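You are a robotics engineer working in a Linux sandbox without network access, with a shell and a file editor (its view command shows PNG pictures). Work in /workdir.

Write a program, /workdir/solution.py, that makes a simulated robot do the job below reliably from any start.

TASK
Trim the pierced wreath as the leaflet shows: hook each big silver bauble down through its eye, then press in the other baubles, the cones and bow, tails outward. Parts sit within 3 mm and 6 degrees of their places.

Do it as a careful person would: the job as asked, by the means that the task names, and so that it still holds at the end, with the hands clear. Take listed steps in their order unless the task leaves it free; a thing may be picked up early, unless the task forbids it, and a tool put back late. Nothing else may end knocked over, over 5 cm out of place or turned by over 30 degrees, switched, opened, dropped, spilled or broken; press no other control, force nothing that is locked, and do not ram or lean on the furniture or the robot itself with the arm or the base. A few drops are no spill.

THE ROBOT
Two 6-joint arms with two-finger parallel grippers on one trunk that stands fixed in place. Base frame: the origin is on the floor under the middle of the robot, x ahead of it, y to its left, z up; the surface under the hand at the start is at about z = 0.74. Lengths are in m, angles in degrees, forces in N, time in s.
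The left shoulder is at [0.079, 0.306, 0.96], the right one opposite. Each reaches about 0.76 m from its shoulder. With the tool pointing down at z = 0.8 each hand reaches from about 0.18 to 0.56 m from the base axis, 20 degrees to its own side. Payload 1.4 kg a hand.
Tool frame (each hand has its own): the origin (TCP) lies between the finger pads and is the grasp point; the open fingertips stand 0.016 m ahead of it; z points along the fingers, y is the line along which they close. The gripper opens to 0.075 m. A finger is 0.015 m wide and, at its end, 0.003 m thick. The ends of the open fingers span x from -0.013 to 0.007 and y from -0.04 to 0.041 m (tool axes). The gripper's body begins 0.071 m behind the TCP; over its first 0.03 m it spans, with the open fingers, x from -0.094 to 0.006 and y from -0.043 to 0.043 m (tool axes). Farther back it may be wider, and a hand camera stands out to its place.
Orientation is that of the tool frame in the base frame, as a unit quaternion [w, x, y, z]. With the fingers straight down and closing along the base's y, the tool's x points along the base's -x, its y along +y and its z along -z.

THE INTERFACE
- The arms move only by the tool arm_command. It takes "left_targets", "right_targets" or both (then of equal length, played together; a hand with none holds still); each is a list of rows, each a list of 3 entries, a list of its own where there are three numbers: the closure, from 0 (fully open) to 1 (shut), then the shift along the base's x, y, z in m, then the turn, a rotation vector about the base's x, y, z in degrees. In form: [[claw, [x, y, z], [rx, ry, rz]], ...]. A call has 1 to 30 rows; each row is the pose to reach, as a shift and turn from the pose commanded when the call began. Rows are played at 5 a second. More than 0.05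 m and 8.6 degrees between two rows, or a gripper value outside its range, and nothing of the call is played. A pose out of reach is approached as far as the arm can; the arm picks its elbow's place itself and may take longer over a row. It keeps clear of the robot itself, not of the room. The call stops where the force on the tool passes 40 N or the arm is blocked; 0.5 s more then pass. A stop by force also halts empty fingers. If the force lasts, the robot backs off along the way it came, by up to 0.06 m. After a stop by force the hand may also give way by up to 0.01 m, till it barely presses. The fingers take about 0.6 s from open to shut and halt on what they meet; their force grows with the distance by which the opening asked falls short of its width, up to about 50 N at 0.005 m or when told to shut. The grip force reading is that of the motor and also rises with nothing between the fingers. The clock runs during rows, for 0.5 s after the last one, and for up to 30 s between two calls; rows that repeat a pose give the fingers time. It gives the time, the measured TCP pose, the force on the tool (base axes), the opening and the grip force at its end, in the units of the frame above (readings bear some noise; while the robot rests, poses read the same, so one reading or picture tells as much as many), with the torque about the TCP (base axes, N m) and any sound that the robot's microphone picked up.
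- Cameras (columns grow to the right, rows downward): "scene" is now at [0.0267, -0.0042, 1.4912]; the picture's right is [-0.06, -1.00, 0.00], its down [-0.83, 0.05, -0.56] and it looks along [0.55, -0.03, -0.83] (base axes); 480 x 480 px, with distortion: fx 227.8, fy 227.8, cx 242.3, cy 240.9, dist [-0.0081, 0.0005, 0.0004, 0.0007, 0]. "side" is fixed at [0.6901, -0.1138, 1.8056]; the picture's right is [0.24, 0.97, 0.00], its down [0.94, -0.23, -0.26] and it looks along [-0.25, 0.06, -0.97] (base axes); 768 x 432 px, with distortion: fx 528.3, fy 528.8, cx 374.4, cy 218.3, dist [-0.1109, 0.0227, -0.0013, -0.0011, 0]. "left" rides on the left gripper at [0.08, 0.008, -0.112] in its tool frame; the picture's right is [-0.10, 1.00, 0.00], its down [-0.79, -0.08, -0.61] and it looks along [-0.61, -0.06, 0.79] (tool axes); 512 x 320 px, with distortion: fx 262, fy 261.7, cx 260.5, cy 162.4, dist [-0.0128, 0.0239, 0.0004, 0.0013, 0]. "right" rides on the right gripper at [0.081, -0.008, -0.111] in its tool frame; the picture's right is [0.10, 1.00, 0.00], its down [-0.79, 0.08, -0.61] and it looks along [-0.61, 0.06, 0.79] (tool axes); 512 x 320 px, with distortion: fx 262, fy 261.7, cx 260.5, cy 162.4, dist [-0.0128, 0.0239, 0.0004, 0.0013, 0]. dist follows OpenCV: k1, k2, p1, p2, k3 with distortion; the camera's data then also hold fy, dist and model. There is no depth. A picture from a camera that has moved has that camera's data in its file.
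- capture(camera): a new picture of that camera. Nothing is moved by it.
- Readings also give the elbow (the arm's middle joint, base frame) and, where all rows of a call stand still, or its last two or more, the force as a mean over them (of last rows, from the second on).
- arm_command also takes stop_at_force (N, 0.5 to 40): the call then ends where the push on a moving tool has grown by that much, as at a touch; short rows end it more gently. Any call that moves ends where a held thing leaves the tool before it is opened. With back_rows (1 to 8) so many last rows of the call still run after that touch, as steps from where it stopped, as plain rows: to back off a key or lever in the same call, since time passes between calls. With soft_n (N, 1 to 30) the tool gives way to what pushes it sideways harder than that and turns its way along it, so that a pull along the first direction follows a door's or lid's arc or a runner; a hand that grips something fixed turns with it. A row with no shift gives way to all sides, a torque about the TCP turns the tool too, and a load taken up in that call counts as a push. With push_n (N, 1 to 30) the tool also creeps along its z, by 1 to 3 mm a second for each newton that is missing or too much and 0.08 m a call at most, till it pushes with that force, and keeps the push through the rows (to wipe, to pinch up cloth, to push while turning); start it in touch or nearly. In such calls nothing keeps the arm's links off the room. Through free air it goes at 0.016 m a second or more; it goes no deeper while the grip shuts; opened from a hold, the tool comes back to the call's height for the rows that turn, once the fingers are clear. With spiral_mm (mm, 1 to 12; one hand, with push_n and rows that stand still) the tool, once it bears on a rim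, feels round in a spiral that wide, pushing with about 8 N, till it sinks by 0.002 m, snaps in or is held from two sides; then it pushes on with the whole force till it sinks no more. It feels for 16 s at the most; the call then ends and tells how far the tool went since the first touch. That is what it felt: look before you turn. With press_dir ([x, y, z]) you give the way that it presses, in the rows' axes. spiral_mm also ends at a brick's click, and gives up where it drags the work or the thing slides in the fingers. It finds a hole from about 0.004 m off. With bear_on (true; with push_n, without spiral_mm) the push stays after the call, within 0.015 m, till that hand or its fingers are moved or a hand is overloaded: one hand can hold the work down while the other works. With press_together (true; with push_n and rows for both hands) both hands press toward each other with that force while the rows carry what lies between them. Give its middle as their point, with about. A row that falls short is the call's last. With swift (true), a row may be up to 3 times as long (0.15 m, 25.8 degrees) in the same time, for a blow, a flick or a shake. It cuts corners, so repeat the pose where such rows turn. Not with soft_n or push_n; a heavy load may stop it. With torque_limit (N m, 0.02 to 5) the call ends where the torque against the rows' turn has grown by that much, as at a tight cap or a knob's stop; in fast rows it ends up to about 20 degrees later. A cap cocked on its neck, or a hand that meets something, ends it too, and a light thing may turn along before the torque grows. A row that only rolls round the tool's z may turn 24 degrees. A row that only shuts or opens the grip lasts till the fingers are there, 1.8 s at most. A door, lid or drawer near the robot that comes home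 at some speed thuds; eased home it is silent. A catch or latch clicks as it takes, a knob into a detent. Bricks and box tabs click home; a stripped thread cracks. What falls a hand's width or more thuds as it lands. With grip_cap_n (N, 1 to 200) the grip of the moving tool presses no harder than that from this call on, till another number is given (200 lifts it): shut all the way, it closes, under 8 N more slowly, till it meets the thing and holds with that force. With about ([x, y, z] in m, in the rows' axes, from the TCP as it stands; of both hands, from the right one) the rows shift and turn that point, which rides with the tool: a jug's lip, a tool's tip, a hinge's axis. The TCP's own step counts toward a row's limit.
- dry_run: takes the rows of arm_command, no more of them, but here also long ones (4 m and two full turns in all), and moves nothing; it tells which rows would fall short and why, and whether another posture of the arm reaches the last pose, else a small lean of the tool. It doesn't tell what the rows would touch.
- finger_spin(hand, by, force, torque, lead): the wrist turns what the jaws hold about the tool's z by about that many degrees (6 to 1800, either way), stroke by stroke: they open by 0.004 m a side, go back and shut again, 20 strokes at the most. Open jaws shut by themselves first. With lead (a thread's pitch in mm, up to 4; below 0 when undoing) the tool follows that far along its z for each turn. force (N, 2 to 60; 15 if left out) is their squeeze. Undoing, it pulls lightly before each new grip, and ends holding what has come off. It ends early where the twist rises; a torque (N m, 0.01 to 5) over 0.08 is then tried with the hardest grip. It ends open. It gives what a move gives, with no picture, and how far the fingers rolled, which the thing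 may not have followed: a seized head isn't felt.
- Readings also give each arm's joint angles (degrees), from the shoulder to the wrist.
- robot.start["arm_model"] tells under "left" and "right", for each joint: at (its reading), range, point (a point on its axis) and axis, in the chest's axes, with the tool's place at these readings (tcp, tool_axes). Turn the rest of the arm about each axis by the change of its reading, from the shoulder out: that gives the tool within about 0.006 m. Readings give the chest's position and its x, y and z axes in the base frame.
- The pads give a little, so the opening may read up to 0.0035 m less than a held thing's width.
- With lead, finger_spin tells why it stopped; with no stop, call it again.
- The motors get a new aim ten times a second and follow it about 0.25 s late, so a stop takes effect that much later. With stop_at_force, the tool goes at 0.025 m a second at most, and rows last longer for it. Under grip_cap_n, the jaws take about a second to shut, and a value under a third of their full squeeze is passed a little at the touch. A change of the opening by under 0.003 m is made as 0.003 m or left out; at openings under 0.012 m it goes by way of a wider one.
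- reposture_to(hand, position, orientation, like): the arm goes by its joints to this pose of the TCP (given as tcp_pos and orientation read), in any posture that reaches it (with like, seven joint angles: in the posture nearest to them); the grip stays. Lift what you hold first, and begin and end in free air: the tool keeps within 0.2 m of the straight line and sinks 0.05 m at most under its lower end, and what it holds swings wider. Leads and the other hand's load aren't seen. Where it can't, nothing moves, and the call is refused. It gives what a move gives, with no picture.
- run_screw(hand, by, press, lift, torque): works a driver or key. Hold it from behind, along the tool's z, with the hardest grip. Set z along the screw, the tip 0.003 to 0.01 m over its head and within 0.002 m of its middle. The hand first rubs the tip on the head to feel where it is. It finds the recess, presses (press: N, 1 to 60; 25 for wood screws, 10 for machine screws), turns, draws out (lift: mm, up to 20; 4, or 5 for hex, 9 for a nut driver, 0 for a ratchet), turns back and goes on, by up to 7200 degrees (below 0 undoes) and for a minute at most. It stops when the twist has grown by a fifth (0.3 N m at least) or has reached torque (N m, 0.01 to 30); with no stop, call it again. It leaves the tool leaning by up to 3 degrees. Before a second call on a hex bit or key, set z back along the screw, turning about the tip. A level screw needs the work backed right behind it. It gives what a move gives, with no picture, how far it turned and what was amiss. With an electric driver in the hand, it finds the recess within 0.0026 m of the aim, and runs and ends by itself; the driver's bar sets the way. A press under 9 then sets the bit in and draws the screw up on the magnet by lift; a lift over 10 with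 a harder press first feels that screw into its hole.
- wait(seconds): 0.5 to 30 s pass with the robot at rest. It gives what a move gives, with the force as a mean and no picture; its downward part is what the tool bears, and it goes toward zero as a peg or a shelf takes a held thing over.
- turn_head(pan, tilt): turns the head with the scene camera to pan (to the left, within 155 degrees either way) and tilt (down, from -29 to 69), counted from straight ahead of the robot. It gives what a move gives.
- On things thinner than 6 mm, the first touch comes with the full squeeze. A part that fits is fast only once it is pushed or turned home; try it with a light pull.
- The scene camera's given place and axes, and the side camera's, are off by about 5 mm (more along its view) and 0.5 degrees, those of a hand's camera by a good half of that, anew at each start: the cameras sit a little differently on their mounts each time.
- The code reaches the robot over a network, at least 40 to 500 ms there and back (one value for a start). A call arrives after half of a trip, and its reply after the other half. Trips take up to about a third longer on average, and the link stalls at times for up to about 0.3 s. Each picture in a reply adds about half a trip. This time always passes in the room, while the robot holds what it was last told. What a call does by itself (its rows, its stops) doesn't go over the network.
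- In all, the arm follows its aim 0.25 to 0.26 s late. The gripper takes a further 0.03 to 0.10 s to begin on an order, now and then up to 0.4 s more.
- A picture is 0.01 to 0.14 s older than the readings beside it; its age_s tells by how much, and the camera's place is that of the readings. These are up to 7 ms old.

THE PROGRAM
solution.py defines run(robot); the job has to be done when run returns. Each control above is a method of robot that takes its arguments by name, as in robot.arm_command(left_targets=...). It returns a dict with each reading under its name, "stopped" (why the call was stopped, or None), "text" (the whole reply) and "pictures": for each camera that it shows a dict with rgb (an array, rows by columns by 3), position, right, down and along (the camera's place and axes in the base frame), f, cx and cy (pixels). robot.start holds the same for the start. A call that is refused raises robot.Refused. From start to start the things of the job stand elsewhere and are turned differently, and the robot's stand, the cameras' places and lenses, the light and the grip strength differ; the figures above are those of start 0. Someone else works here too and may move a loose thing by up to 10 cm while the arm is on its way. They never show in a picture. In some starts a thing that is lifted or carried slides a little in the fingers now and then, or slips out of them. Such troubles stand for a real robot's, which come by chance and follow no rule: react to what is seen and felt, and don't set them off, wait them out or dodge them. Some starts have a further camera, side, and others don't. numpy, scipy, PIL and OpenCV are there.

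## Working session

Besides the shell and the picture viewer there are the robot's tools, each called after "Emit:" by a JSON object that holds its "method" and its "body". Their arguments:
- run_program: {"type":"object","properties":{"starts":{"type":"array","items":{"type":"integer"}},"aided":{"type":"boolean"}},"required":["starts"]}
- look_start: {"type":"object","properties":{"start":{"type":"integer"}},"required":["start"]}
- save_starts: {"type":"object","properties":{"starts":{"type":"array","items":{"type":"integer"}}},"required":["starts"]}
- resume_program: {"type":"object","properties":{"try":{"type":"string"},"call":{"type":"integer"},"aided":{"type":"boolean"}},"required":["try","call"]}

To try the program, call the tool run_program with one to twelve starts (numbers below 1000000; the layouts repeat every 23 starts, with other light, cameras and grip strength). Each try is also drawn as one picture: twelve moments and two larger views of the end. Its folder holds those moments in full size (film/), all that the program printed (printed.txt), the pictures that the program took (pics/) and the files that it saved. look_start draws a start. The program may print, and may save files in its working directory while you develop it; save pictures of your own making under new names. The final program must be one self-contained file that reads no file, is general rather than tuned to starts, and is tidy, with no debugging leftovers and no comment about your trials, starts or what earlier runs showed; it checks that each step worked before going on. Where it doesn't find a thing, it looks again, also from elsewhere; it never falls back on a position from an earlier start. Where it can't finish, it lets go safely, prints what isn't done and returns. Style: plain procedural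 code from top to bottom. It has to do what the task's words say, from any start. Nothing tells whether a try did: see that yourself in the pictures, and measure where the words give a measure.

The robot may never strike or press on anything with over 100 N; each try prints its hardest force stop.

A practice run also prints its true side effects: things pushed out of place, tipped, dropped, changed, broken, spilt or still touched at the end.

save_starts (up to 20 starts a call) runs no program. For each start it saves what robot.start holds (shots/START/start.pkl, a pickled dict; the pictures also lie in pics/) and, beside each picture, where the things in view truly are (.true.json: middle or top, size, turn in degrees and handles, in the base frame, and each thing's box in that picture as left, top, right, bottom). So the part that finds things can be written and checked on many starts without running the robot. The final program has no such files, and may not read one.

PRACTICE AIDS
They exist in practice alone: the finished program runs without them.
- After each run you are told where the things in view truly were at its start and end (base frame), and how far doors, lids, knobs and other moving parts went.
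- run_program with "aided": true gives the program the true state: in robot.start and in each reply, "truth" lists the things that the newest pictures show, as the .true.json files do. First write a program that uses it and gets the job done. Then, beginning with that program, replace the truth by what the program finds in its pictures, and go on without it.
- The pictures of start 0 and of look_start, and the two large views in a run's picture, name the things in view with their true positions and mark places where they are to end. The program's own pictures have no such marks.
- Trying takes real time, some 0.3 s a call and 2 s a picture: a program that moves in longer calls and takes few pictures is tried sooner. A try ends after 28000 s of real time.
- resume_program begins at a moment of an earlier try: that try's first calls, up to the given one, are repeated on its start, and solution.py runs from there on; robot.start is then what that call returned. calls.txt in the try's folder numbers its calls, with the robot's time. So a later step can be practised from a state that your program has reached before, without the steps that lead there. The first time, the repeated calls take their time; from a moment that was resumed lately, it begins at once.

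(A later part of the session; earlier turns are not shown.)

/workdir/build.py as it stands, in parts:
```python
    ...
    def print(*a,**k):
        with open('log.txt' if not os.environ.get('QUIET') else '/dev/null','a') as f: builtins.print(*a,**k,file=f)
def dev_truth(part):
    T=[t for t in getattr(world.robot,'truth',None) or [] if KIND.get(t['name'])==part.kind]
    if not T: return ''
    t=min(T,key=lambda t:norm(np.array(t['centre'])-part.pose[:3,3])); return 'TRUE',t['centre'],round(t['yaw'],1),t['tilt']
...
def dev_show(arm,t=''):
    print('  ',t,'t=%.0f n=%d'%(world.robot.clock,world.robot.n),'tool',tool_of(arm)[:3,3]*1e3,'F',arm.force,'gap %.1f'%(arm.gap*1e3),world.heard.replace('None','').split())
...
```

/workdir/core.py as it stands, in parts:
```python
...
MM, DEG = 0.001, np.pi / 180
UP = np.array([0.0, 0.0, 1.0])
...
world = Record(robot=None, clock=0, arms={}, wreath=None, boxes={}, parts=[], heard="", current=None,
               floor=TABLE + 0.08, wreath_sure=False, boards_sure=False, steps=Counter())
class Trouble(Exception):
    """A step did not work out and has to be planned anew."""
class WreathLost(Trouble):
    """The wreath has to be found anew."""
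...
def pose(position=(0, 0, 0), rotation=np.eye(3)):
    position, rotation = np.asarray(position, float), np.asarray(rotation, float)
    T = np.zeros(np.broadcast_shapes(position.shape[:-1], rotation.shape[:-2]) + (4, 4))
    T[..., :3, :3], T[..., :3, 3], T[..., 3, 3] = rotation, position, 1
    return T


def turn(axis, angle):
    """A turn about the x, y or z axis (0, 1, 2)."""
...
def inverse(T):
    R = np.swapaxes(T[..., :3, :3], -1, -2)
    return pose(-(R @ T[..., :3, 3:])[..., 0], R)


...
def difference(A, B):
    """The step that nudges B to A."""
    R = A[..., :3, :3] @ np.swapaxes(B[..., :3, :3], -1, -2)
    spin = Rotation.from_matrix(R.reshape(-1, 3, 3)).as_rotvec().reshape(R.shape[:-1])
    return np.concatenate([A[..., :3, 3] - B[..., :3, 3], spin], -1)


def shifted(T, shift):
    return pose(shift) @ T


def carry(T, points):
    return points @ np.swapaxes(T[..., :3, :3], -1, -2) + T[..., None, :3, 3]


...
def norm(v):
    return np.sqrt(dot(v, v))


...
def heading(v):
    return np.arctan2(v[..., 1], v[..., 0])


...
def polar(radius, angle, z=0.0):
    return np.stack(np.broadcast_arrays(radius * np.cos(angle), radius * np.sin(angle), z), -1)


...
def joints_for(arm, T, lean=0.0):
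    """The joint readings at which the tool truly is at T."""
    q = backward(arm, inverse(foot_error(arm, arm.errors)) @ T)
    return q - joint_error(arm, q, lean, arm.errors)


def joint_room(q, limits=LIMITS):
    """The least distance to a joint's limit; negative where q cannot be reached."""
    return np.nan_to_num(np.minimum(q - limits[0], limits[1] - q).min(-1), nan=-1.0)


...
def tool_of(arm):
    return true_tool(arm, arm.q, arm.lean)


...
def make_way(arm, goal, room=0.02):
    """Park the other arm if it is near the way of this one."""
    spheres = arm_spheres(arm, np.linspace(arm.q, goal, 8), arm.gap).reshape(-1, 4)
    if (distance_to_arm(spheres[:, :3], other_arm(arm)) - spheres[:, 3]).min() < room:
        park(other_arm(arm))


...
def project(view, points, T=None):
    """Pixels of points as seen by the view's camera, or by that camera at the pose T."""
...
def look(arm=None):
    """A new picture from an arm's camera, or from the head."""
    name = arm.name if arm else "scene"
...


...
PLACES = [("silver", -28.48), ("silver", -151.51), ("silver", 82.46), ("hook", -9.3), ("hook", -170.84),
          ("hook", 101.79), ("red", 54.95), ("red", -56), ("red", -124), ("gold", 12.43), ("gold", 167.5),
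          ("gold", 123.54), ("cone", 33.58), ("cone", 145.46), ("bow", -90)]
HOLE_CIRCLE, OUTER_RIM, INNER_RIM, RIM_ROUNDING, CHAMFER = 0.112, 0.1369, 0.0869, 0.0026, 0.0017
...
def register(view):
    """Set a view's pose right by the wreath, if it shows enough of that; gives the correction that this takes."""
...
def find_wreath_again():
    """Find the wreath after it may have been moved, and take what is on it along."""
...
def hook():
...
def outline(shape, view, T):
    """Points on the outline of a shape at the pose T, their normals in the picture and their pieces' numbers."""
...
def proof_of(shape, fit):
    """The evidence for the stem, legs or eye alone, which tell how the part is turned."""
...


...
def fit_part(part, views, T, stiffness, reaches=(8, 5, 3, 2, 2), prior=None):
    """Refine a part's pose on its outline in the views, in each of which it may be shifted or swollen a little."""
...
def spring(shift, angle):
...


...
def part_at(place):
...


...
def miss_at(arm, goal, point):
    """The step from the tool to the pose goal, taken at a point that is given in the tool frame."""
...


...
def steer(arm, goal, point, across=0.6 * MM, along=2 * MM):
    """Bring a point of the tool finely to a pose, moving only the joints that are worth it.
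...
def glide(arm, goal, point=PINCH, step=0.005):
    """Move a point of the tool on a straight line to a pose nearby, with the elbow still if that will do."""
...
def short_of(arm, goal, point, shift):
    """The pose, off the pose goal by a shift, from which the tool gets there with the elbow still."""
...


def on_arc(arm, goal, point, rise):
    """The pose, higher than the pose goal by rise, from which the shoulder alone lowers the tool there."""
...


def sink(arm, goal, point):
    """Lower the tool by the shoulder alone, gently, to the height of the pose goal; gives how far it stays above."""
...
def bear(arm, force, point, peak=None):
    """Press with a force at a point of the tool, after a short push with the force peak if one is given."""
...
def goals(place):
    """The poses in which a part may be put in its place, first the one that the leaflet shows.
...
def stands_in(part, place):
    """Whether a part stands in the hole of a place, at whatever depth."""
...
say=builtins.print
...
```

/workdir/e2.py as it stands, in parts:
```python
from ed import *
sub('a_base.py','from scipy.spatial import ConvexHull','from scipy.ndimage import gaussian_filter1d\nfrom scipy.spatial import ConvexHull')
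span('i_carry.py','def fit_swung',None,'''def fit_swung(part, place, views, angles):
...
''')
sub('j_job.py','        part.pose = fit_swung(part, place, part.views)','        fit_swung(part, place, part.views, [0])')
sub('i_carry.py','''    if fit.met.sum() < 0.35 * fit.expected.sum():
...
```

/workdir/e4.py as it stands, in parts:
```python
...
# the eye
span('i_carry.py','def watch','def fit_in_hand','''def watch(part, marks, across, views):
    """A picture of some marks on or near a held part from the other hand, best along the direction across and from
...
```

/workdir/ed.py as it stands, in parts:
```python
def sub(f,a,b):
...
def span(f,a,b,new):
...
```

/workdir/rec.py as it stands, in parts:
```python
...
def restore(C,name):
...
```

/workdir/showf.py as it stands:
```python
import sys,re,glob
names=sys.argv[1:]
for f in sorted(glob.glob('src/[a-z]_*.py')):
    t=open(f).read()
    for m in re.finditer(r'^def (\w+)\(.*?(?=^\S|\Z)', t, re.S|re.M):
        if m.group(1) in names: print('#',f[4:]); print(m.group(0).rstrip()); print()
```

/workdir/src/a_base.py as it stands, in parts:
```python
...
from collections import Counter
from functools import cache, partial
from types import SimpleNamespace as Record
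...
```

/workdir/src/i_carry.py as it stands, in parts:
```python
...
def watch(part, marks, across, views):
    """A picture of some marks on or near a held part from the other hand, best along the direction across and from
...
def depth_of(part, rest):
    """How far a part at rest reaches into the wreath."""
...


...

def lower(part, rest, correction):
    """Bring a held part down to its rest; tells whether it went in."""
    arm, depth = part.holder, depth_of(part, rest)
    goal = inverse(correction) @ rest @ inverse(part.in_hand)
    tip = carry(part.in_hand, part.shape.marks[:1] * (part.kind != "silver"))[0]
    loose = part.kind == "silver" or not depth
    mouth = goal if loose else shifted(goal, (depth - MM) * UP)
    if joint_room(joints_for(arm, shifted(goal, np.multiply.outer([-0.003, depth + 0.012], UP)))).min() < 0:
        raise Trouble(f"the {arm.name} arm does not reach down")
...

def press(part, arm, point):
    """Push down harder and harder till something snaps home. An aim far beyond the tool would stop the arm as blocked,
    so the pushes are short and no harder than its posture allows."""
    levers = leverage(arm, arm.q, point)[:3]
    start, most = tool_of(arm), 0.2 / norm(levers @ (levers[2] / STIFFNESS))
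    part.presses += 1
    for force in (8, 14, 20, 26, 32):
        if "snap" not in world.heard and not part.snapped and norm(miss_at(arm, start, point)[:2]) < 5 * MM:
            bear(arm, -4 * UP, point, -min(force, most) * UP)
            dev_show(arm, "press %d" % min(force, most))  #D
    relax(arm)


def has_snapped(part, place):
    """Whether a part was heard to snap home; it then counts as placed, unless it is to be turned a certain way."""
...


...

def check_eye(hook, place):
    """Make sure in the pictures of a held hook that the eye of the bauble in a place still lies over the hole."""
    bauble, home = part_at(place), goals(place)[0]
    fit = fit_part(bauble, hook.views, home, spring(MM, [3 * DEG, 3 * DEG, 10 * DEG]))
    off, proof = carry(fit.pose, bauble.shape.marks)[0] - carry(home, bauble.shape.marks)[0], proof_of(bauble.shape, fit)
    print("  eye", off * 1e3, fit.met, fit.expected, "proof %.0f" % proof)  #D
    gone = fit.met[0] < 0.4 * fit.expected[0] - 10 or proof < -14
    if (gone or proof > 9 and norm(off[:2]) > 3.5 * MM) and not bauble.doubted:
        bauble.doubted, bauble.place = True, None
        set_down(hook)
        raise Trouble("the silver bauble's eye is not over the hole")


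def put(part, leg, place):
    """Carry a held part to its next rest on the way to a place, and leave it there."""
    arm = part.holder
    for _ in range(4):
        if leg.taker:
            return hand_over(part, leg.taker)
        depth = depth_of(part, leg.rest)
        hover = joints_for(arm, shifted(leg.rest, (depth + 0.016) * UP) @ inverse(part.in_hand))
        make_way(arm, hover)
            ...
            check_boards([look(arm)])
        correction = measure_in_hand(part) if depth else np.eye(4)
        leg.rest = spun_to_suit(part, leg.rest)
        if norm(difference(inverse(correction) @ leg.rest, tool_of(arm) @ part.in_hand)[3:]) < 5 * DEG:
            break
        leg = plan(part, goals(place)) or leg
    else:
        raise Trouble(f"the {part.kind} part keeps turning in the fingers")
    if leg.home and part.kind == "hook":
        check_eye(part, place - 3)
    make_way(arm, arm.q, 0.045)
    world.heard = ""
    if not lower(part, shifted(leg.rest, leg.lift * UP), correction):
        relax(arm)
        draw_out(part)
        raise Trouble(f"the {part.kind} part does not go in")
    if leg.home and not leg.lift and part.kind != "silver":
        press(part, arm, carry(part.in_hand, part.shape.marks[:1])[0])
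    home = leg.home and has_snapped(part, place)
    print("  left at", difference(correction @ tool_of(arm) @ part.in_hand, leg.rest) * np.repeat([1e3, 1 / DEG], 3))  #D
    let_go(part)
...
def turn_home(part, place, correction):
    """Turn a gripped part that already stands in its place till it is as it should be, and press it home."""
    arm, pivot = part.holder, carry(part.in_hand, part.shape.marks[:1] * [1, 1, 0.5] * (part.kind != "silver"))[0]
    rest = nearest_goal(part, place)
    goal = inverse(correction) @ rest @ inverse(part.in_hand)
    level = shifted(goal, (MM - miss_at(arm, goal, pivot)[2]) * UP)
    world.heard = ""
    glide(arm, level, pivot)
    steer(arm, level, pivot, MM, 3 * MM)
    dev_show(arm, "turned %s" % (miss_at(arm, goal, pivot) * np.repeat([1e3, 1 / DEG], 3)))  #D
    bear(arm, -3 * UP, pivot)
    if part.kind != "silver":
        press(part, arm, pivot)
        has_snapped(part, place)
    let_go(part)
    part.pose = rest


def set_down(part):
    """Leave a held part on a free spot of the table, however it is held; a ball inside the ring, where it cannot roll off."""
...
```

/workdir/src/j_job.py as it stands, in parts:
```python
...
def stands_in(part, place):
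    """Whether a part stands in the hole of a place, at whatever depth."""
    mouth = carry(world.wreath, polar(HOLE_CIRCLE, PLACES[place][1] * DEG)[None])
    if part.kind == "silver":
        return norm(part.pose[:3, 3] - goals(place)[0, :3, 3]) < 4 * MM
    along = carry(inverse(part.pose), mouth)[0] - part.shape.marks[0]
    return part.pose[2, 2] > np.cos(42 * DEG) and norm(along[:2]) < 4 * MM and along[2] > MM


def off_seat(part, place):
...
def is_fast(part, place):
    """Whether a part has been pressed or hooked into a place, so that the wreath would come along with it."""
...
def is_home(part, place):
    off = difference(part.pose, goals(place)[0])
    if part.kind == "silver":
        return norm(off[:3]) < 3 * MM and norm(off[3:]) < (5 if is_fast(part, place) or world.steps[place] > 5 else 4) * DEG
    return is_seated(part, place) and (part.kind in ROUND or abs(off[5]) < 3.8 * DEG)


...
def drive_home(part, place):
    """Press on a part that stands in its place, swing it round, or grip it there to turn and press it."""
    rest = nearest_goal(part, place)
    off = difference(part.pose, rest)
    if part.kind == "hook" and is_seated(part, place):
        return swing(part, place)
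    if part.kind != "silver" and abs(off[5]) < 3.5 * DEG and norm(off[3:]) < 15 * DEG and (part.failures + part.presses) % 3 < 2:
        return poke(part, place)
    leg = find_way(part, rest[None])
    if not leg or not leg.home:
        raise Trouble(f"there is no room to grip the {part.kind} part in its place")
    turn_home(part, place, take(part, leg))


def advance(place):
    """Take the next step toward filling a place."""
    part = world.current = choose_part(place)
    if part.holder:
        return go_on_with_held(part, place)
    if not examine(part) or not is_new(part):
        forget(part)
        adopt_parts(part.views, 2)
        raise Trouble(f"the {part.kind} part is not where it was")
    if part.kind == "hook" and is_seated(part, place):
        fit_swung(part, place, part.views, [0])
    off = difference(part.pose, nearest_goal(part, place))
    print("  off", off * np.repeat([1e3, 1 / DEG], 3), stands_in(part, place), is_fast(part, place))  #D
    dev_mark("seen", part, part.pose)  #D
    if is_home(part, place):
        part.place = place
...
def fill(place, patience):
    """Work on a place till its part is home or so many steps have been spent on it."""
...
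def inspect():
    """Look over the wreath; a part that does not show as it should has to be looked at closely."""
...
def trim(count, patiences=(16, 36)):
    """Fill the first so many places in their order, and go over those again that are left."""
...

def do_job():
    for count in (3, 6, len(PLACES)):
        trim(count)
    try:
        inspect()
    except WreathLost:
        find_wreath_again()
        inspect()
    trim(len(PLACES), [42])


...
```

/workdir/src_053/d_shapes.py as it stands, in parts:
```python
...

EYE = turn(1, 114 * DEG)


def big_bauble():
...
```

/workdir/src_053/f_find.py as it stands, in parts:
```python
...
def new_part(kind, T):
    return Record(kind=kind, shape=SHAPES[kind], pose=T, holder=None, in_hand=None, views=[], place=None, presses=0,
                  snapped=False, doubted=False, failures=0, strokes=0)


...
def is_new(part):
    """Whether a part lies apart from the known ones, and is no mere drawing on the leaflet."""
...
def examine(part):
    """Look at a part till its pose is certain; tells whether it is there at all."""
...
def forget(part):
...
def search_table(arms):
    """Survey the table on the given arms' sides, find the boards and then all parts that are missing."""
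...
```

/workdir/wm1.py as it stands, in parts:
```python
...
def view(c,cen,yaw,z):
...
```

```bash
cd /workdir; cat > t95.py <<'EOF'
from dv import *
import glob,sys
np.set_printoptions(precision=1,suppress=True,linewidth=200)
def odds(place,views):
    bauble,home=part_at(place),goals(place)[0]
    fits=[fit_part(bauble,views,home@turn(2,a*DEG),spring(MM,np.array([3,3,2.5])*DEG),(4,3,2,2)) for a in (-13,-5,0,5,13)]
    pr=np.array([proof_of(bauble.shape,f) for f in fits]); aside=np.array([norm((carry(f.pose,bauble.shape.marks)-carry(home,bauble.shape.marks))[0,:2]) for f in fits])
    ins=aside<6*MM
    return pr[ins].max(initial=-20)-pr[~ins].max(initial=-20), difference(fits[pr.argmax()].pose,home)[5]/DEG, pr.max()
for f in sorted(glob.glob('runs/053_*/d_*_seen_hook.pkl')):
    part,T,_,truth=rec.restore(C,f)
    pl=[p for p in (3,4,5) if stands_in(part,p)]
    if not pl or not part_at(pl[0]-3): continue
    place=pl[0]-3; home=goals(place)[0]
    tr=[t for t in truth if 'eyed' in t['name']]
    key=[k for k in tr[0] if k in('middle','centre','center','pos')][0] if tr else None
    t=min(tr,key=lambda t:norm(np.array(t[key])-home[:3,3])) if tr else None
    say(f[14:23],place,'one', ' '.join('%.0f'%odds(place,[v])[0] for v in part.views),'all %.0f yaw %.1f proof %.0f'%odds(place,part.views),'home %.0f'%(heading(home[:3,0])/DEG),t and {k:v for k,v in t.items() if 'turn' in k or 'yaw' in k})
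EOF
timeout 550 python3 t95.py 2>&1 | awk '{k=$1 $2; sub(/\/d_.*/,"",k); n[k $2]++; if (n[k $2]<=2) print}' | cut -c1-150
```

```text
47/d_0416 0 one 9 5 6 all 48 yaw 0.2 proof 39 home -19 {'yaw': 72.0}
47/d_0443 0 one 8 7 all 29 yaw 0.0 proof 29 home -19 {'yaw': 72.0}
47/d_0684 1 one 13 10 7 all 61 yaw 0.5 proof 41 home 19 {'yaw': 109.0}
47/d_0850 2 one 4 11 all 9 yaw -0.9 proof 11 home 92 {'yaw': -178.0}
47/d_0886 2 one -2 19 10 all 38 yaw -1.8 proof 20 home 92 {'yaw': -179.0}
48/d_0543 0 one 3 14 3 all 45 yaw -0.3 proof 35 home -19 {'yaw': 71.0}
48/d_0659 1 one 3 -0 all -7 yaw -9.2 proof 4 home 19 {'yaw': 104.0}
49/d_0546 0 one 7 16 all 28 yaw -0.6 proof 15 home 70 {'yaw': 160.0}
49/d_0568 0 one 4 5 5 2 all 29 yaw -0.6 proof 21 home 70 {'yaw': 160.0}
49/d_0804 1 one 16 10 15 all 62 yaw -0.8 proof 43 home 108 {'yaw': -163.0}
49/d_0952 2 one 9 10 all 41 yaw -3.4 proof 31 home -179 {'yaw': -91.0}
50/d_0368 0 one 6 9 8 19 all 79 yaw -0.7 proof 68 home -18 {'yaw': 71.0}
50/d_0479 1 one 4 6 12 all 39 yaw -1.8 proof 34 home 19 {'yaw': 108.0}
50/d_0624 2 one 15 8 20 all 56 yaw -4.7 proof 40 home 93 {'yaw': 178.0}
50/d_0676 2 one 1 11 14 all 44 yaw -4.1 proof 30 home 93 {'yaw': 178.0}
51/d_0347 0 one -3 -13 all -37 yaw -9.6 proof 38 home -19 {'yaw': 65.0}
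51/d_0445 1 one 4 2 all 15 yaw 0.1 proof 18 home 19 {'yaw': 109.0}
51/d_0547 2 one 11 5 all 19 yaw 0.3 proof 18 home 92 {'yaw': -178.0}
51/d_0585 2 one 12 4 6 all 46 yaw 0.5 proof 46 home 92 {'yaw': -178.0}
52/d_0621 0 one 4 4 8 22 all 78 yaw 0.3 proof 58 home -20 {'yaw': 71.0}
52/d_0676 0 one 10 1 9 10 all 71 yaw 0.7 proof 59 home -20 {'yaw': 70.0}
52/d_0937 1 one 6 22 all 28 yaw -1.1 proof 19 home 18 {'yaw': 106.0}
52/d_1223 2 one 9 8 all 19 yaw -0.6 proof 10 home 91 {'yaw': 177.0}
52/d_1248 2 one 6 14 all 35 yaw -1.7 proof 29 home 91 {'yaw': 177.0}
53/d_0380 0 one 3 -1 all -12 yaw 14.3 proof 19 home -19 {'yaw': 71.0}
53/d_0491 1 one 17 14 all 43 yaw -0.9 proof 30 home 19 {'yaw': 108.0}
53/d_0622 2 one 7 4 all 16 yaw 0.0 proof 18 home 92 {'yaw': -178.0}
53/d_0660 2 one 13 6 all 20 yaw 0.7 proof 20 home 92 {'yaw': -178.0}
54/d_0464 0 one 12 18 5 15 all 69 yaw 1.3 proof 49 home -19 {'yaw': 72.0}
54/d_0494 0 one 5 5 all 39 yaw 1.0 proof 25 home -19 {'yaw': 72.0}
54/d_0605 1 one 3 16 19 5 all 60 yaw 0.6 proof 50 home 19 {'yaw': 108.0}
54/d_0804 2 one 4 7 3 all 33 yaw -0.8 proof 36 home 92 {'yaw': -177.0}
54/d_0839 2 one 17 4 all 39 yaw 0.0 proof 28 home 92 {'yaw': -177.0}
55/d_0377 0 one 19 13 all 50 yaw -3.8 proof 45 home -19 {'yaw': 67.0}
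55/d_0503 1 one 4 2 34 22 all 81 yaw 1.0 proof 61 home 19 {'yaw': 109.0}
55/d_0655 2 one 7 11 15 all 61 yaw -1.6 proof 46 home 93 {'yaw': -179.0}
56/d_0393 0 one 7 2 all 10 yaw -1.9 proof 23 home -19 {'yaw': 71.0}
56/d_0471 1 one 18 6 8 9 all 74 yaw -0.8 proof 54 home 19 {'yaw': 109.0}
56/d_0547 2 one -0 10 2 all 27 yaw -2.1 proof 15 home 92 {'yaw': 169.0}
56/d_0587 2 one 15 3 3 all 29 yaw -2.1 proof 23 home 92 {'yaw': 169.0}
57/d_0396 0 one 14 12 all 30 yaw 1.3 proof 24 home -18 {'yaw': 77.0}
57/d_0505 1 one -0 3 all 23 yaw 0.3 proof 20 home 20 {'yaw': 111.0}
57/d_0935 2 one 2 22 all 21 yaw -1.1 proof 15 home 93 {'yaw': -176.0}
57/d_0950 2 one -0 10 4 all 28 yaw -0.2 proof 33 home 93 {'yaw': -176.0}
58/d_0346 0 one 13 3 20 7 all 72 yaw -3.0 proof 52 home -19 {'yaw': 73.0}
58/d_0451 1 one -2 9 all 16 yaw 0.9 proof 16 home 19 {'yaw': 109.0}
58/d_0566 2 one -13 -18 all -24 yaw 9.6 proof 24 home 92 {'yaw': -169.0}
58/d_0596 2 one -7 -7 all -0 yaw 13.6 proof -2 home 92 {'yaw': -169.0}
```

```bash
cd /workdir; cat > t96.py <<'EOF'
from dv import *
import glob,sys
rows=[]
for spec in sys.argv[1:]:
    s,n,place=spec.split(':'); place=int(place)
    part,T,_,truth=rec.restore(C,glob.glob('runs/053_start%s/d_%04d_*hook.pkl'%(s,int(n)))[0])
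    b,home=part_at(place),goals(place)[0]
    c=carry(world.wreath,polar(HOLE_CIRCLE,PLACES[place+3][1]*DEG,0.006)[None]); ims=[]
    for v in part.views[-3:]:
        u=project(v,c)[0]; r=.018/norm(c[0]-v.pose[:3,3])*v.focal[0]; k=150/r; M=np.array([[k,0,150-k*u[0]],[0,k,150-k*u[1]]])
        im=cv2.warpAffine((255*np.clip((v.rgb-12)/255,0,1)**.8).astype(np.uint8),M,(300,300),flags=cv2.INTER_CUBIC)
        p,_,pc=outline(b.shape,v,home)
        for x in project(v,carry(home,p[pc>0]))@M[:,:2].T+M[:,2]: cv2.circle(im,tuple(np.round(x*16).astype(int)),12,(255,0,0),-1,cv2.LINE_AA,4)
        cv2.putText(im,spec,(3,14),0,.5,(255,255,0),1,cv2.LINE_AA); ims.append(im)
    rows.append(np.hstack(ims+[np.zeros((300,300,3),np.uint8)]*(3-len(ims))))
cv2.imwrite('v/a.png',np.vstack(rows)[:,:,::-1])
EOF
python3 t96.py 56:547:2 51:347:0 53:380:0 58:566:2
```

```text
(no output)
```

View /workdir/v/a.png

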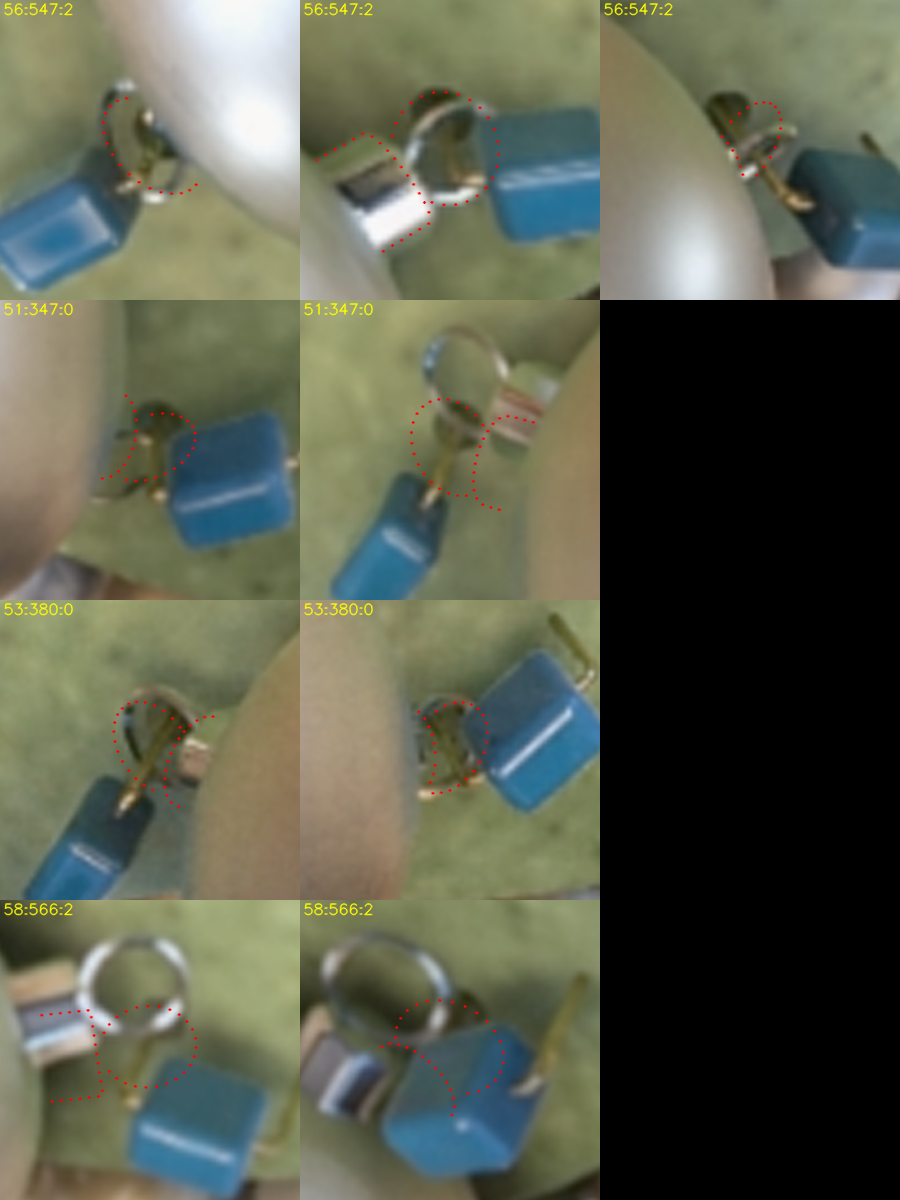

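```bash
cd /workdir; grep -n "^BORES" src/*.py; python3 lg.py 053_start56 1100 1500 | awk '/^S [012] /{p=1} /^S ([3-9]|1[0-4]) /{p=0} p' | cut -c1-170 | head -70
```

```text
src/b_wreath.py:138:BORES = {"silver": 0.0178, "red": 0.0056, "gold": 0.0056, "cone": 0.0022, "bow": 0.0022, "hook": 0.0015}
S 0 n 1157 t 2534
 examine silver [362.2 -162 792.3] z [0.04 -0.02 1] [132 23 28] [150 30 38] proof 18 T369,-163,788/71/116
 off [0.5 -0.7 0.9 1 2.3 -1.2] True True
VERDICT [(0,silver,[1.0,1.0,0],116,90),(1,silver,[0.0,1.0,1],112,90),(2,silver,[0.0,0.0,0],114,78),(3,hook,[-0.0,1.0,1],0,91),(4,hook,[0.0,0.0,0],0,90),(5,hook,[0.0,-0.0,
```

```bash
cd /workdir; python3 lg.py 053_start56 | grep -n "inspect [012] "| cut -c1-170; python3 lg.py 053_start58 1000 2500 | awk '/^S [012] /{p=1} /^S ([3-9]|1[0-4]) /{p=0} p' | cut -c1-170 | head -60
```

```text
500: inspect 1 silver [-1.2 -0.6 0.5 0.7 -1.2 0.6] [209 16 56] [229 25 63]
501: inspect 2 silver [0.2 0.3 0.5 -0.2 0.3 0.2] [233 9 9] [263 9 15]
502: inspect 0 silver [0.5 -0.6 0.4 2.2 4.5 -0.8] [93 9 28] [101 15 51]
S 2 n 1272 t 3159
 examine silver [520.7 27.6 792] z [-0 0.04 1] [110 16 25] [139 23 40] proof 13 T519,33,788/-170/117
 examine silver [520.6 27.5 791.8] z [0 0.04 1] [180 35 48] [214 42 64] proof 37 T519,33,788/-170/117
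 off [-0.8 0.1 0.4 -2.5 0.3 9.9] True True
 plan cost 2.1 edges 2476 legs [(L,57,10,1.0),(put,0,9,1.0)]
 before the grip [0.4 0.7 0 -0 -0.1 -0.1] [69 14 19] [75 17 22]
 at grip [-0.9 0.4 -1.3 -0.4 -0.6 -0.3] n=1288 gap 66.5 [snap]
   ~eyed 520,32,788/-170/117>519,33,789/-168/117 n1289
 closed on 56.9 n=1289 gap 55.7 [snap]
   ~eyed 519,33,789/-168/117>521,32,791/-178/115 n1295
   ~red 319,104,784/-118/0>324,107,784/-119/0 n1295
   ~cone 475,133,781/-62/1>481,132,780/-62/0 n1295
   ~red+ 317,-21,784/114/0>320,-18,784/113/0 n1295
   ~gold 504,102,784/11/0>510,101,784/10/0 n1295
   ~bow 282,43,772/-91/0>287,45,772/-92/0 n1295
   ~wreath 411,40,756/-91/0>415,42,756/-92/0 n1295
   ~eyed+ 367,142,788/108/117>372,144,788/107/117 n1295
   ~eyed++ 362,-59,788/72/117>366,-59,788/72/117 n1295
   ~gold+ 432,-68,784/-37/0>436,-68,784/-38/0 n1295
   ~hook 527,67,770/-85/0>532,67,770/-86/1 n1295
   ~red++ 500,-24,784/110/0>505,-25,784/109/0 n1295
   ~gold++ 437,149,784/-129/0>442,150,784/-130/0 n1295
   ~cone+ 470,-53,781/155/0>474,-54,780/154/0 n1295
 turned [-0.2 0.7 -2.3 -0.3 -0.5 -0.7] n=1296 gap 55.7
   ~eyed 521,32,791/-178/115>523,33,788/-172/113 n1299
   ~red 320,-18,784/113/0>321,-18,786/122/0 n1300
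   ~red+ 324,107,784/-119/0>324,107,786/-125/0 n1300
   ~wreath 415,42,756/-92/0>415,42,756/-92/0 n1300
   ~bow 287,45,772/-92/0>288,47,774/-98/0 n1300
   ~eyed+ 366,-59,788/72/117>367,-58,787/72/117 n1299
S 2 n 1302 t 3240
   ~hook 397,-64,770/-92/0>401,-63,771/-93/0 n1304
   ~hook+ 401,157,769/-88/0>407,158,771/-88/0 n1304
 examine silver [523.5 27.8 792.2] z [0.07 0.08 0.99] [124 24 32] [140 31 41] proof 19 T524,32,788/-173/113
 off [2.1 0.3 0.8 -4.4 4.5 4.5] True True
 plan cost 2.1 edges 2422 legs [(L,57,9,1.0),(put,0,9,1.0)]
 before the grip [-0 -0.7 0 0.5 0.1 0.1] [70 0 4] [80 0 6]
 at grip [-0.2 0.5 0.1 -0.1 -0.6 -0.1] n=1312 gap 65.5 [pop,pop,,pop]
   ~eyed 523,33,788/-172/113>525,32,789/-173/114 n1313
 closed on 56.9 n=1313 gap 55.7 [pop,pop,,pop]
   ~eyed 525,32,789/-173/114>522,34,791/-177/111 n1314
 turned [-0.3 -0.8 -2.4 0.4 -0.2 0.1] n=1314 gap 55.7
   ~red 324,107,786/-125/0>324,107,786/-125/0 n1316
   ~eyed 522,34,791/-177/111>524,33,789/-171/108 n1318
S 2 n 1320 t 3282
the wreath is not where it was
 wreath again [0.4 0.4] [411.4 50.5] [410.6 43.7]
 wreath again [0.8 0.7] [413.6 45.2] [410.6 43.7]
S 2 n 1332 t 3308
 examine silver [524.6 27.1 790.6] z [0.06 -0.07 1] [133 30 40] [143 35 47] proof 29 T524,33,789/-171/108
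 off [0.4 -0.8 -0.8 4.3 3 9.4] True True
 plan cost 2 edges 2376 legs [(L,57,12,1.0),(put,0,16,1.0)]
 before the grip [-0.1 1.1 0.2 0.3 0.2 0.2] [68 10 15] [75 16 22]
 at grip [-0.8 -0.1 0.2 0.2 0.3 -0] n=1345 gap 65.5
 closed on 56.9 n=1346 gap 55.7
   ~eyed 524,33,789/-171/108>528,29,792/179/115 n1354
   ~red 324,107,786/-125/0>334,108,784/-128/0 n1357
   ~bow 288,47,774/-98/0>295,50,774/-101/0 n1354
   ~eyed+ 372,144,788/107/117>384,143,788/105/114 n1354
   ~wreath 415,42,756/-92/0>422,39,757/-94/0 n1354
```

```bash
cd /workdir; cat > e5.py <<'EOF'
from ed import *
span('i_carry.py','def check_eye','def put(','')
span('i_carry.py','def lower(','def press(','''def eye_offset(T, place):
    """How far the eye of a bauble at the pose T lies aside from the hole of the hook that belongs to a place."""
    return (carry(T, EYE_MIDDLE) - carry(goals(place)[0], EYE_MIDDLE))[0] * [1, 1, 0]


def find_eye(hook, place, views):
    """See where the eye of the bauble in a place lies under a held hook, with more pictures while it is in doubt.
    Tells whether the bauble is there at all."""
    bauble, home = part_at(place), goals(place)[0]
    marks, world.wreath_sure = carry(home, np.linspace(bauble.shape.marks[0], bauble.shape.root, 6)), True
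    for looks_left in (3, 2, 1, 0):
        fits = [fit_part(bauble, [view for view in views if view.registered], home @ turn(2, angle * DEG),
                         spring(MM, np.array([3, 3, 2.5]) * DEG), (4, 3, 2, 2)) for angle in (-13, -5, 0, 5, 13)]
        proofs, eyes = np.array([proof_of(bauble.shape, fit) for fit in fits]), [eye_offset(fit.pose, place) for fit in fits]
        best, proof = fits[proofs.argmax()], proofs.max()
        lead = proof - proofs[norm(eyes - eyes[proofs.argmax()]) > 4 * MM].max(initial=-20)
        print("  eye", eyes[proofs.argmax()] * 1e3, best.met, best.expected, "proof %.0f lead %.0f" % (proof, lead), dev_truth(bauble))  #D
        if proof > 8 and lead > 15 or not looks_left:
            break
        try:
            views = views + [watch(hook, marks, UP, views)]
            register(views[-1])
        except Trouble as trouble:
            print(trouble)
    if proof > 4 and lead > 10:
        bauble.pose = best.pose
    make_way(hook.holder, hook.holder.q, 0.045)
    return best.met[0] > 0.4 * best.expected[0] - 10 and proof > -12


def thread(hook, place, mouth, tip):
    """Bring the tip of a held hook straight down through the eye of the bauble in a place, and on over the hole."""
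    arm, bauble = hook.holder, part_at(place)
    if not (find_eye(hook, place, hook.views) and norm(eye_offset(bauble.pose, place)) < 0.01) and bauble.doubts < 2:
        bauble.doubts, bauble.place = bauble.doubts + 1, None
        set_down(hook)
        raise Trouble("the silver bauble's eye is not over the hole")
    through = shifted(mouth, 0.85 * eye_offset(bauble.pose, place) + 3.5 * MM * UP)
    ready = short_of(arm, through, tip, 0.011 * UP)
    glide(arm, ready, tip)
    steer(arm, ready, tip, 0.8 * MM, 4 * MM)
    dev_show(arm, "ready %s" % (miss_at(arm, ready, tip) * np.repeat([1e3, 1 / DEG], 3)))  #D
    for _ in range(2):
        if miss_at(arm, through, tip)[2] < -2 * MM:
            glide(arm, through, tip)
            dev_show(arm, "through %s" % (miss_at(arm, through, tip) * np.repeat([1e3, 1 / DEG], 3)))  #D
    steer(arm, on_arc(arm, mouth, tip, 3.5 * MM), tip, MM, 5 * MM)
    bauble.pose = goals(place)[0]


def is_threaded(hook, place):
    """Whether the leg of a held hook, with its tip in the hole, is inside the eye of the bauble in a place."""
    world.wreath_sure = True
    register(view := look(hook.holder))
    find_eye(hook, place, [view])
    return norm(eye_offset(part_at(place).pose, place)) < 5.4 * MM


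def lower(part, rest, place, correction):
    """Bring a held part down to its rest on the way to a place; tells whether it went in."""
    arm, depth = part.holder, depth_of(part, rest)
    goal = inverse(correction) @ rest @ inverse(part.in_hand)
    tip = carry(part.in_hand, part.shape.marks[:1] * (part.kind != "silver"))[0]
    loose = part.kind == "silver" or not depth
    mouth, hooking = goal if loose else shifted(goal, (depth - MM) * UP), part.kind == "hook" and not loose
    if joint_room(joints_for(arm, shifted(goal, np.multiply.outer([-0.003, depth + 0.012], UP)))).min() < 0:
        raise Trouble(f"the {arm.name} arm does not reach down")
    if hooking:
        thread(part, place - 3, mouth, tip)
    else:
        above = on_arc(arm, mouth, tip, 4.5 * MM)
        ready = short_of(arm, above, tip, 0.008 * UP)
        glide(arm, ready, tip)
        steer(arm, ready, tip, 1.5 * MM, 4 * MM)
        glide(arm, above, tip)
        steer(arm, above, tip)
    dev_show(arm, "above %s" % (miss_at(arm, on_arc(arm, mouth, tip, 4.5 * MM), tip) * np.repeat([1e3, 1 / DEG], 3)))  #D
    stays = sink(arm, shifted(mouth, -3 * MM * UP * (not loose)), tip)
    dev_show(arm, "sunk %s stays %.1f" % (miss_at(arm, mouth, tip) * np.repeat([1e3, 1 / DEG], 3), stays * 1e3))  #D
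    if hooking and not is_threaded(part, place - 3):
        return False
    if loose:
        bear(arm, -3 * UP * (depth > 0), tip)
        dev_show(arm, "bears %s" % (miss_at(arm, goal, tip) * np.repeat([1e3, 1 / DEG], 3)))  #D
        return -miss_at(arm, goal, tip)[2] < 3 * MM
    for force in (2, 4, 7):
        if stays < 1.5 * MM:
            glide(arm, shifted(tool_of(arm), miss_at(arm, goal, tip)[2] * UP), tip, 0.003)
        bear(arm, -force * UP, tip)
        dev_show(arm, "bears %.1f %s" % (force, miss_at(arm, goal, tip) * np.repeat([1e3, 1 / DEG], 3)))  #D
        stays = -miss_at(arm, mouth, tip)[2] + 3 * MM
        if norm(miss_at(arm, goal, tip)[:2]) > 6 * MM:
            return False
        if -miss_at(arm, goal, tip)[2] < 0.45 * depth:
            return True
    return False


''')
sub('i_carry.py','''    if leg.home and part.kind == "hook":
        check_eye(part, place - 3)
''','')
sub('i_carry.py','lower(part, shifted(leg.rest, leg.lift * UP), correction)','lower(part, shifted(leg.rest, leg.lift * UP), place, correction)')
sub('f_find.py','doubted=False','doubts=0')
sub('d_shapes.py','''EYE = turn(1, 114 * DEG)
''','''EYE = turn(1, 114 * DEG)
EYE_MIDDLE = carry(EYE, 40.8 * MM * UP[None])
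''')
sub('i_carry.py','''    if part.kind != "silver":
        press(part, arm, pivot)
        has_snapped(part, place)
''','''    if part.kind == "silver":
        part.presses += 1
    else:
        press(part, arm, pivot)
        has_snapped(part, place)
''')
# the job
sub('j_job.py','''norm(off[3:]) < (5 if is_fast(part, place) or world.steps[place] > 5 else 4) * DEG''','''norm(off[3:]) < (4.5 + part.presses / 2 if is_fast(part, place) else 4 + (world.steps[place] > 5)) * DEG''')
sub('j_job.py','''    if part.kind != "silver" and abs(off[5])''','''    if part.kind == "silver" and norm(eye_offset(part.pose, place)) > 6 * MM:
        world.steps[place] += 5
        raise Trouble("the hook stands beside the eye")
    if part.kind != "silver" and abs(off[5])''')
sub('j_job.py','''    if not examine(part) or not is_new(part):
        forget(part)
''','''    known, stood = part.pose, stands_in(part, place)
    if not examine(part) or not is_new(part):
        if stood and part.doubts < 2:
            part.pose, part.doubts = known, part.doubts + 1
            raise WreathLost(f"the {part.kind} part does not show in its place")
        forget(part)
        if stood:
            search_table(world.arms.values())
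''')
span('j_job.py','def do_job','def run','''def recheck_big_baubles(patience):
    """The big baubles may have rolled in their seats since they were set."""
    for place in range(3):
        if part_at(place):
            part_at(place).place = None
            fill(place, world.steps[place] + patience)


def do_job():
    trim(3)
    trim(6)
    recheck_big_baubles(8)
    trim(len(PLACES))
    try:
        inspect()
    except WreathLost:
        find_wreath_again()
        inspect()
    trim(len(PLACES), [42])
    recheck_big_baubles(6)


''')
EOF
python3 e5.py; python3 build.py; python3 lint.py core; cat dv.py | sed -n 1,200p | grep -n "def dev_run" -A42; python3 t87.py 2>&1 | tail -3
```

```text
unused ['run', 'say']
120:def dev_run(robot,limit=3300,skip=True,job=None):
121-    import traceback
122-    try:
123-        fresh=not auto_resume(robot); world.robot.limit=limit; world.robot.clock=robot.start['clock']
124-        if fresh and not (skip and skip_set_up(robot)): set_up(); dev_checkpoint()
125-        (job or do_job)()
126-    except Trouble as t: say('TROUBLE',t)
127-    except rec.TimeUp: say('TIME UP')
128-    except Exception: say(traceback.format_exc()[-1200:]); C.print(traceback.format_exc())
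129-    finish()
130-    T=world.robot.capture(camera='scene').get('truth')
131-    say('t %.0f'%world.robot.clock,'unfilled',[p for p in range(15) if not part_at(p)],'steps',[world.steps[p] for p in range(15)])
132-    if T:
133-        out,bad=verdict(T); C.print('VERDICT',out); say('bad',[b for b in bad if part_at(b[0])])
053_start54 leg grips 7
     closed on 19.4 n=664 gap 18.5 | ~hook 494,50,884/-50/96>492,39,744/-41/90 n680 | row 2
     closed on 26.5 n=1184 gap 25.5 | ~cone 578,-57,781/124/0>573,-58,780/124/3 n1233 | row 5
```

```bash
cd /workdir; grep -n "class " src/*.py; cat > e6.py <<'EOF'
from ed import *
sub('i_carry.py','''    marks, world.wreath_sure = carry(home, np.linspace(bauble.shape.marks[0], bauble.shape.root, 6)), True
''','''    marks = carry(home, np.linspace(bauble.shape.marks[0], bauble.shape.root, 6))
''')
sub('i_carry.py','''    world.wreath_sure = True
    register(view := look(hook.holder))
''','''    with suppress(WreathLost):
        register(view := look(hook.holder))
''')
sub('a_base.py','from functools import','from contextlib import suppress\nfrom functools import')
EOF
python3 e6.py; python3 build.py; python3 lint.py core; python3 t87.py 053 2>&1 | cut -c1-200 | tail -32; python3 showf.py detours follow
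```

```text
src/a_base.py:27:class Trouble(Exception):
src/a_base.py:31:class WreathLost(Trouble):
unused ['run', 'say']
     closed on 7.9 n=1114 gap 6.9 [snap] | ~hook 547,162,744/-167/89>539,159,744/-166/89 n1259 | row 4
     closed on 7.9 n=1114 gap 6.9 [snap] | ~hook 539,159,744/-166/89>547,165,744/-160/90 n1305 | row 2
     closed on 7.9 n=1114 gap 6.9 [snap] | ~hook 547,165,744/-160/90>539,160,744/169/90 n1331 | row 4
046_start34 leg grips 5
     closed on 19.4 n=422 gap 18 | ~hook 521,-9,835/-105/62>459,1,762/86/180 n432 | row 3
050_start35 leg grips 8
     closed on 19.4 n=244 gap 18.4 | ~hook 419,230,744/-65/90>397,252,772/162/90 n246 | row 10
     closed on 19.4 n=279 gap 18.5 | ~hook 237,257,746/0/90>453,239,744/-67/90 n281 | row 5
050_start36 leg grips 2
     closed on 26.5 n=1192 gap 25.6 [snap | ~cone 432,-158,782/152/1>432,-157,780/135/0 n1261 | row 5
050_start37 leg grips 10
     closed on 19.4 n=773 gap 18.2 [snap] | ~hook 616,345,744/114/87>596,53,772/-119/87 n776 | row 13
050_start42 leg grips 6
     closed on 7.9 n=370 gap 6.8 | ~hook 569,264,744/139/90>576,260,744/131/90 n492 | row 3
     closed on 7.9 n=605 gap 6.8 | ~hook+ 514,206,772/-94/25>513,207,773/-96/24 n606 | row 10
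     closed on 19.4 n=763 gap 18.7 [snap] | ~hook 328,428,745/-13/87>362,-20,762/160/180 n765 | row 18
050_start43 leg grips 7
     closed on 19.4 n=413 gap 18.4 | ~hook 287,-59,744/52/90>332,38,774/-65/90 n415 | row 25
050_start45 leg grips 4
     closed on 19.4 n=400 gap 18.4 [snap] | ~hook 616,300,744/40/90>382,313,772/6/90 n402 | row 11
053_start47 leg grips 9
     closed on 19.4 n=903 gap 18.5 | ~hook++ 575,122,779/-34/4>578,124,776/-50/2 n906 | row 6
053_start48 leg grips 6
     closed on 19.4 n=335 gap 18.7 | ~hook 221,0,744/33/90>279,159,772/-82/90 n337 | row 17
     closed on 19.4 n=381 gap 18.5 | ~hook 233,128,744/-101/90>15,199,50/30/90 n383 | row 8
     closed on 19.4 n=418 gap 18.7 [thud, | ~hook 279,161,772/-87/90>385,213,772/-32/90 n420 | row 18
053_start52 leg grips 7
     closed on 26.5 n=2260 gap 25.4 [snap | ~gold 499,-47,783/-91/0>500,-46,784/-91/0 n2304 | row 4
     closed on 26.5 n=2329 gap 25 | ~cone 538,-35,781/-164/0>536,-38,780/-163/0 n2366 | row 5
053_start54 leg grips 7
     closed on 19.4 n=664 gap 18.5 | ~hook 494,50,884/-50/96>492,39,744/-41/90 n680 | row 2
     closed on 26.5 n=1184 gap 25.5 | ~cone 578,-57,781/124/0>573,-58,780/124/3 n1233 | row 5
# a_base.py
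def follow(arm, waypoints):
    """Pass through joint waypoints, leading each joint by its friction."""
    aims, q = [arm.aim], arm.q
    for goal in waypoints:
        way = np.sign(goal - q) * (np.abs(goal - q) > 0.1 * DEG)
        aims += ramp(arm, aims[-1], goal + friction_lag(arm, goal, way))
        arm.way, slid, q = way, np.abs(goal - q) > 2 * DEG, goal
    play(arm, aims[1:] + aims[-1:] * 2)
    for _ in range(2):
        if (np.abs(arm.aim - arm.q - arm.lag_bias) > friction_lag(arm, arm.q, 1.3) - arm.lag_bias + 0.3 * DEG).any():
            play(arm, aims[-1:] * 2)
    arm.lean, arm.leads = np.where(slid & UNLOADED, arm.way, arm.lean), np.zeros((3, 6))
    miss = np.clip(arm.aim - arm.q - friction_lag(arm, arm.q, arm.way), -0.5 * DEG, 0.5 * DEG) * slid
    arm.lag_bias = arm.lag_bias + 0.1 * miss * ~UNLOADED
    arm.lag_scale = np.clip(arm.lag_scale + 0.1 * miss * arm.way / DEG, 0.5, 1.8)

# a_base.py
def detours(arm, goal):
    """Joint angles over and behind the two ends of a move, through which it may lead."""
    nodes = []
    for q in (arm.q, goal, (arm.q + goal) / 2):
        tool = true_tool(arm, q)
        nodes += [joints_for(arm, shifted(tool, rise * way)) for rise in (0.05, 0.11) for way in (UP, -tool[:3, 2])]
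        nodes += [q - [0, lift * DEG, 0, 0, 0, 0] for lift in (12, 30)]
        nodes.append(np.r_[q[0], arm.park[1:4], 0, q[5]])
    return [tuple(q) for q in nodes if joint_room(q) > 0]
```

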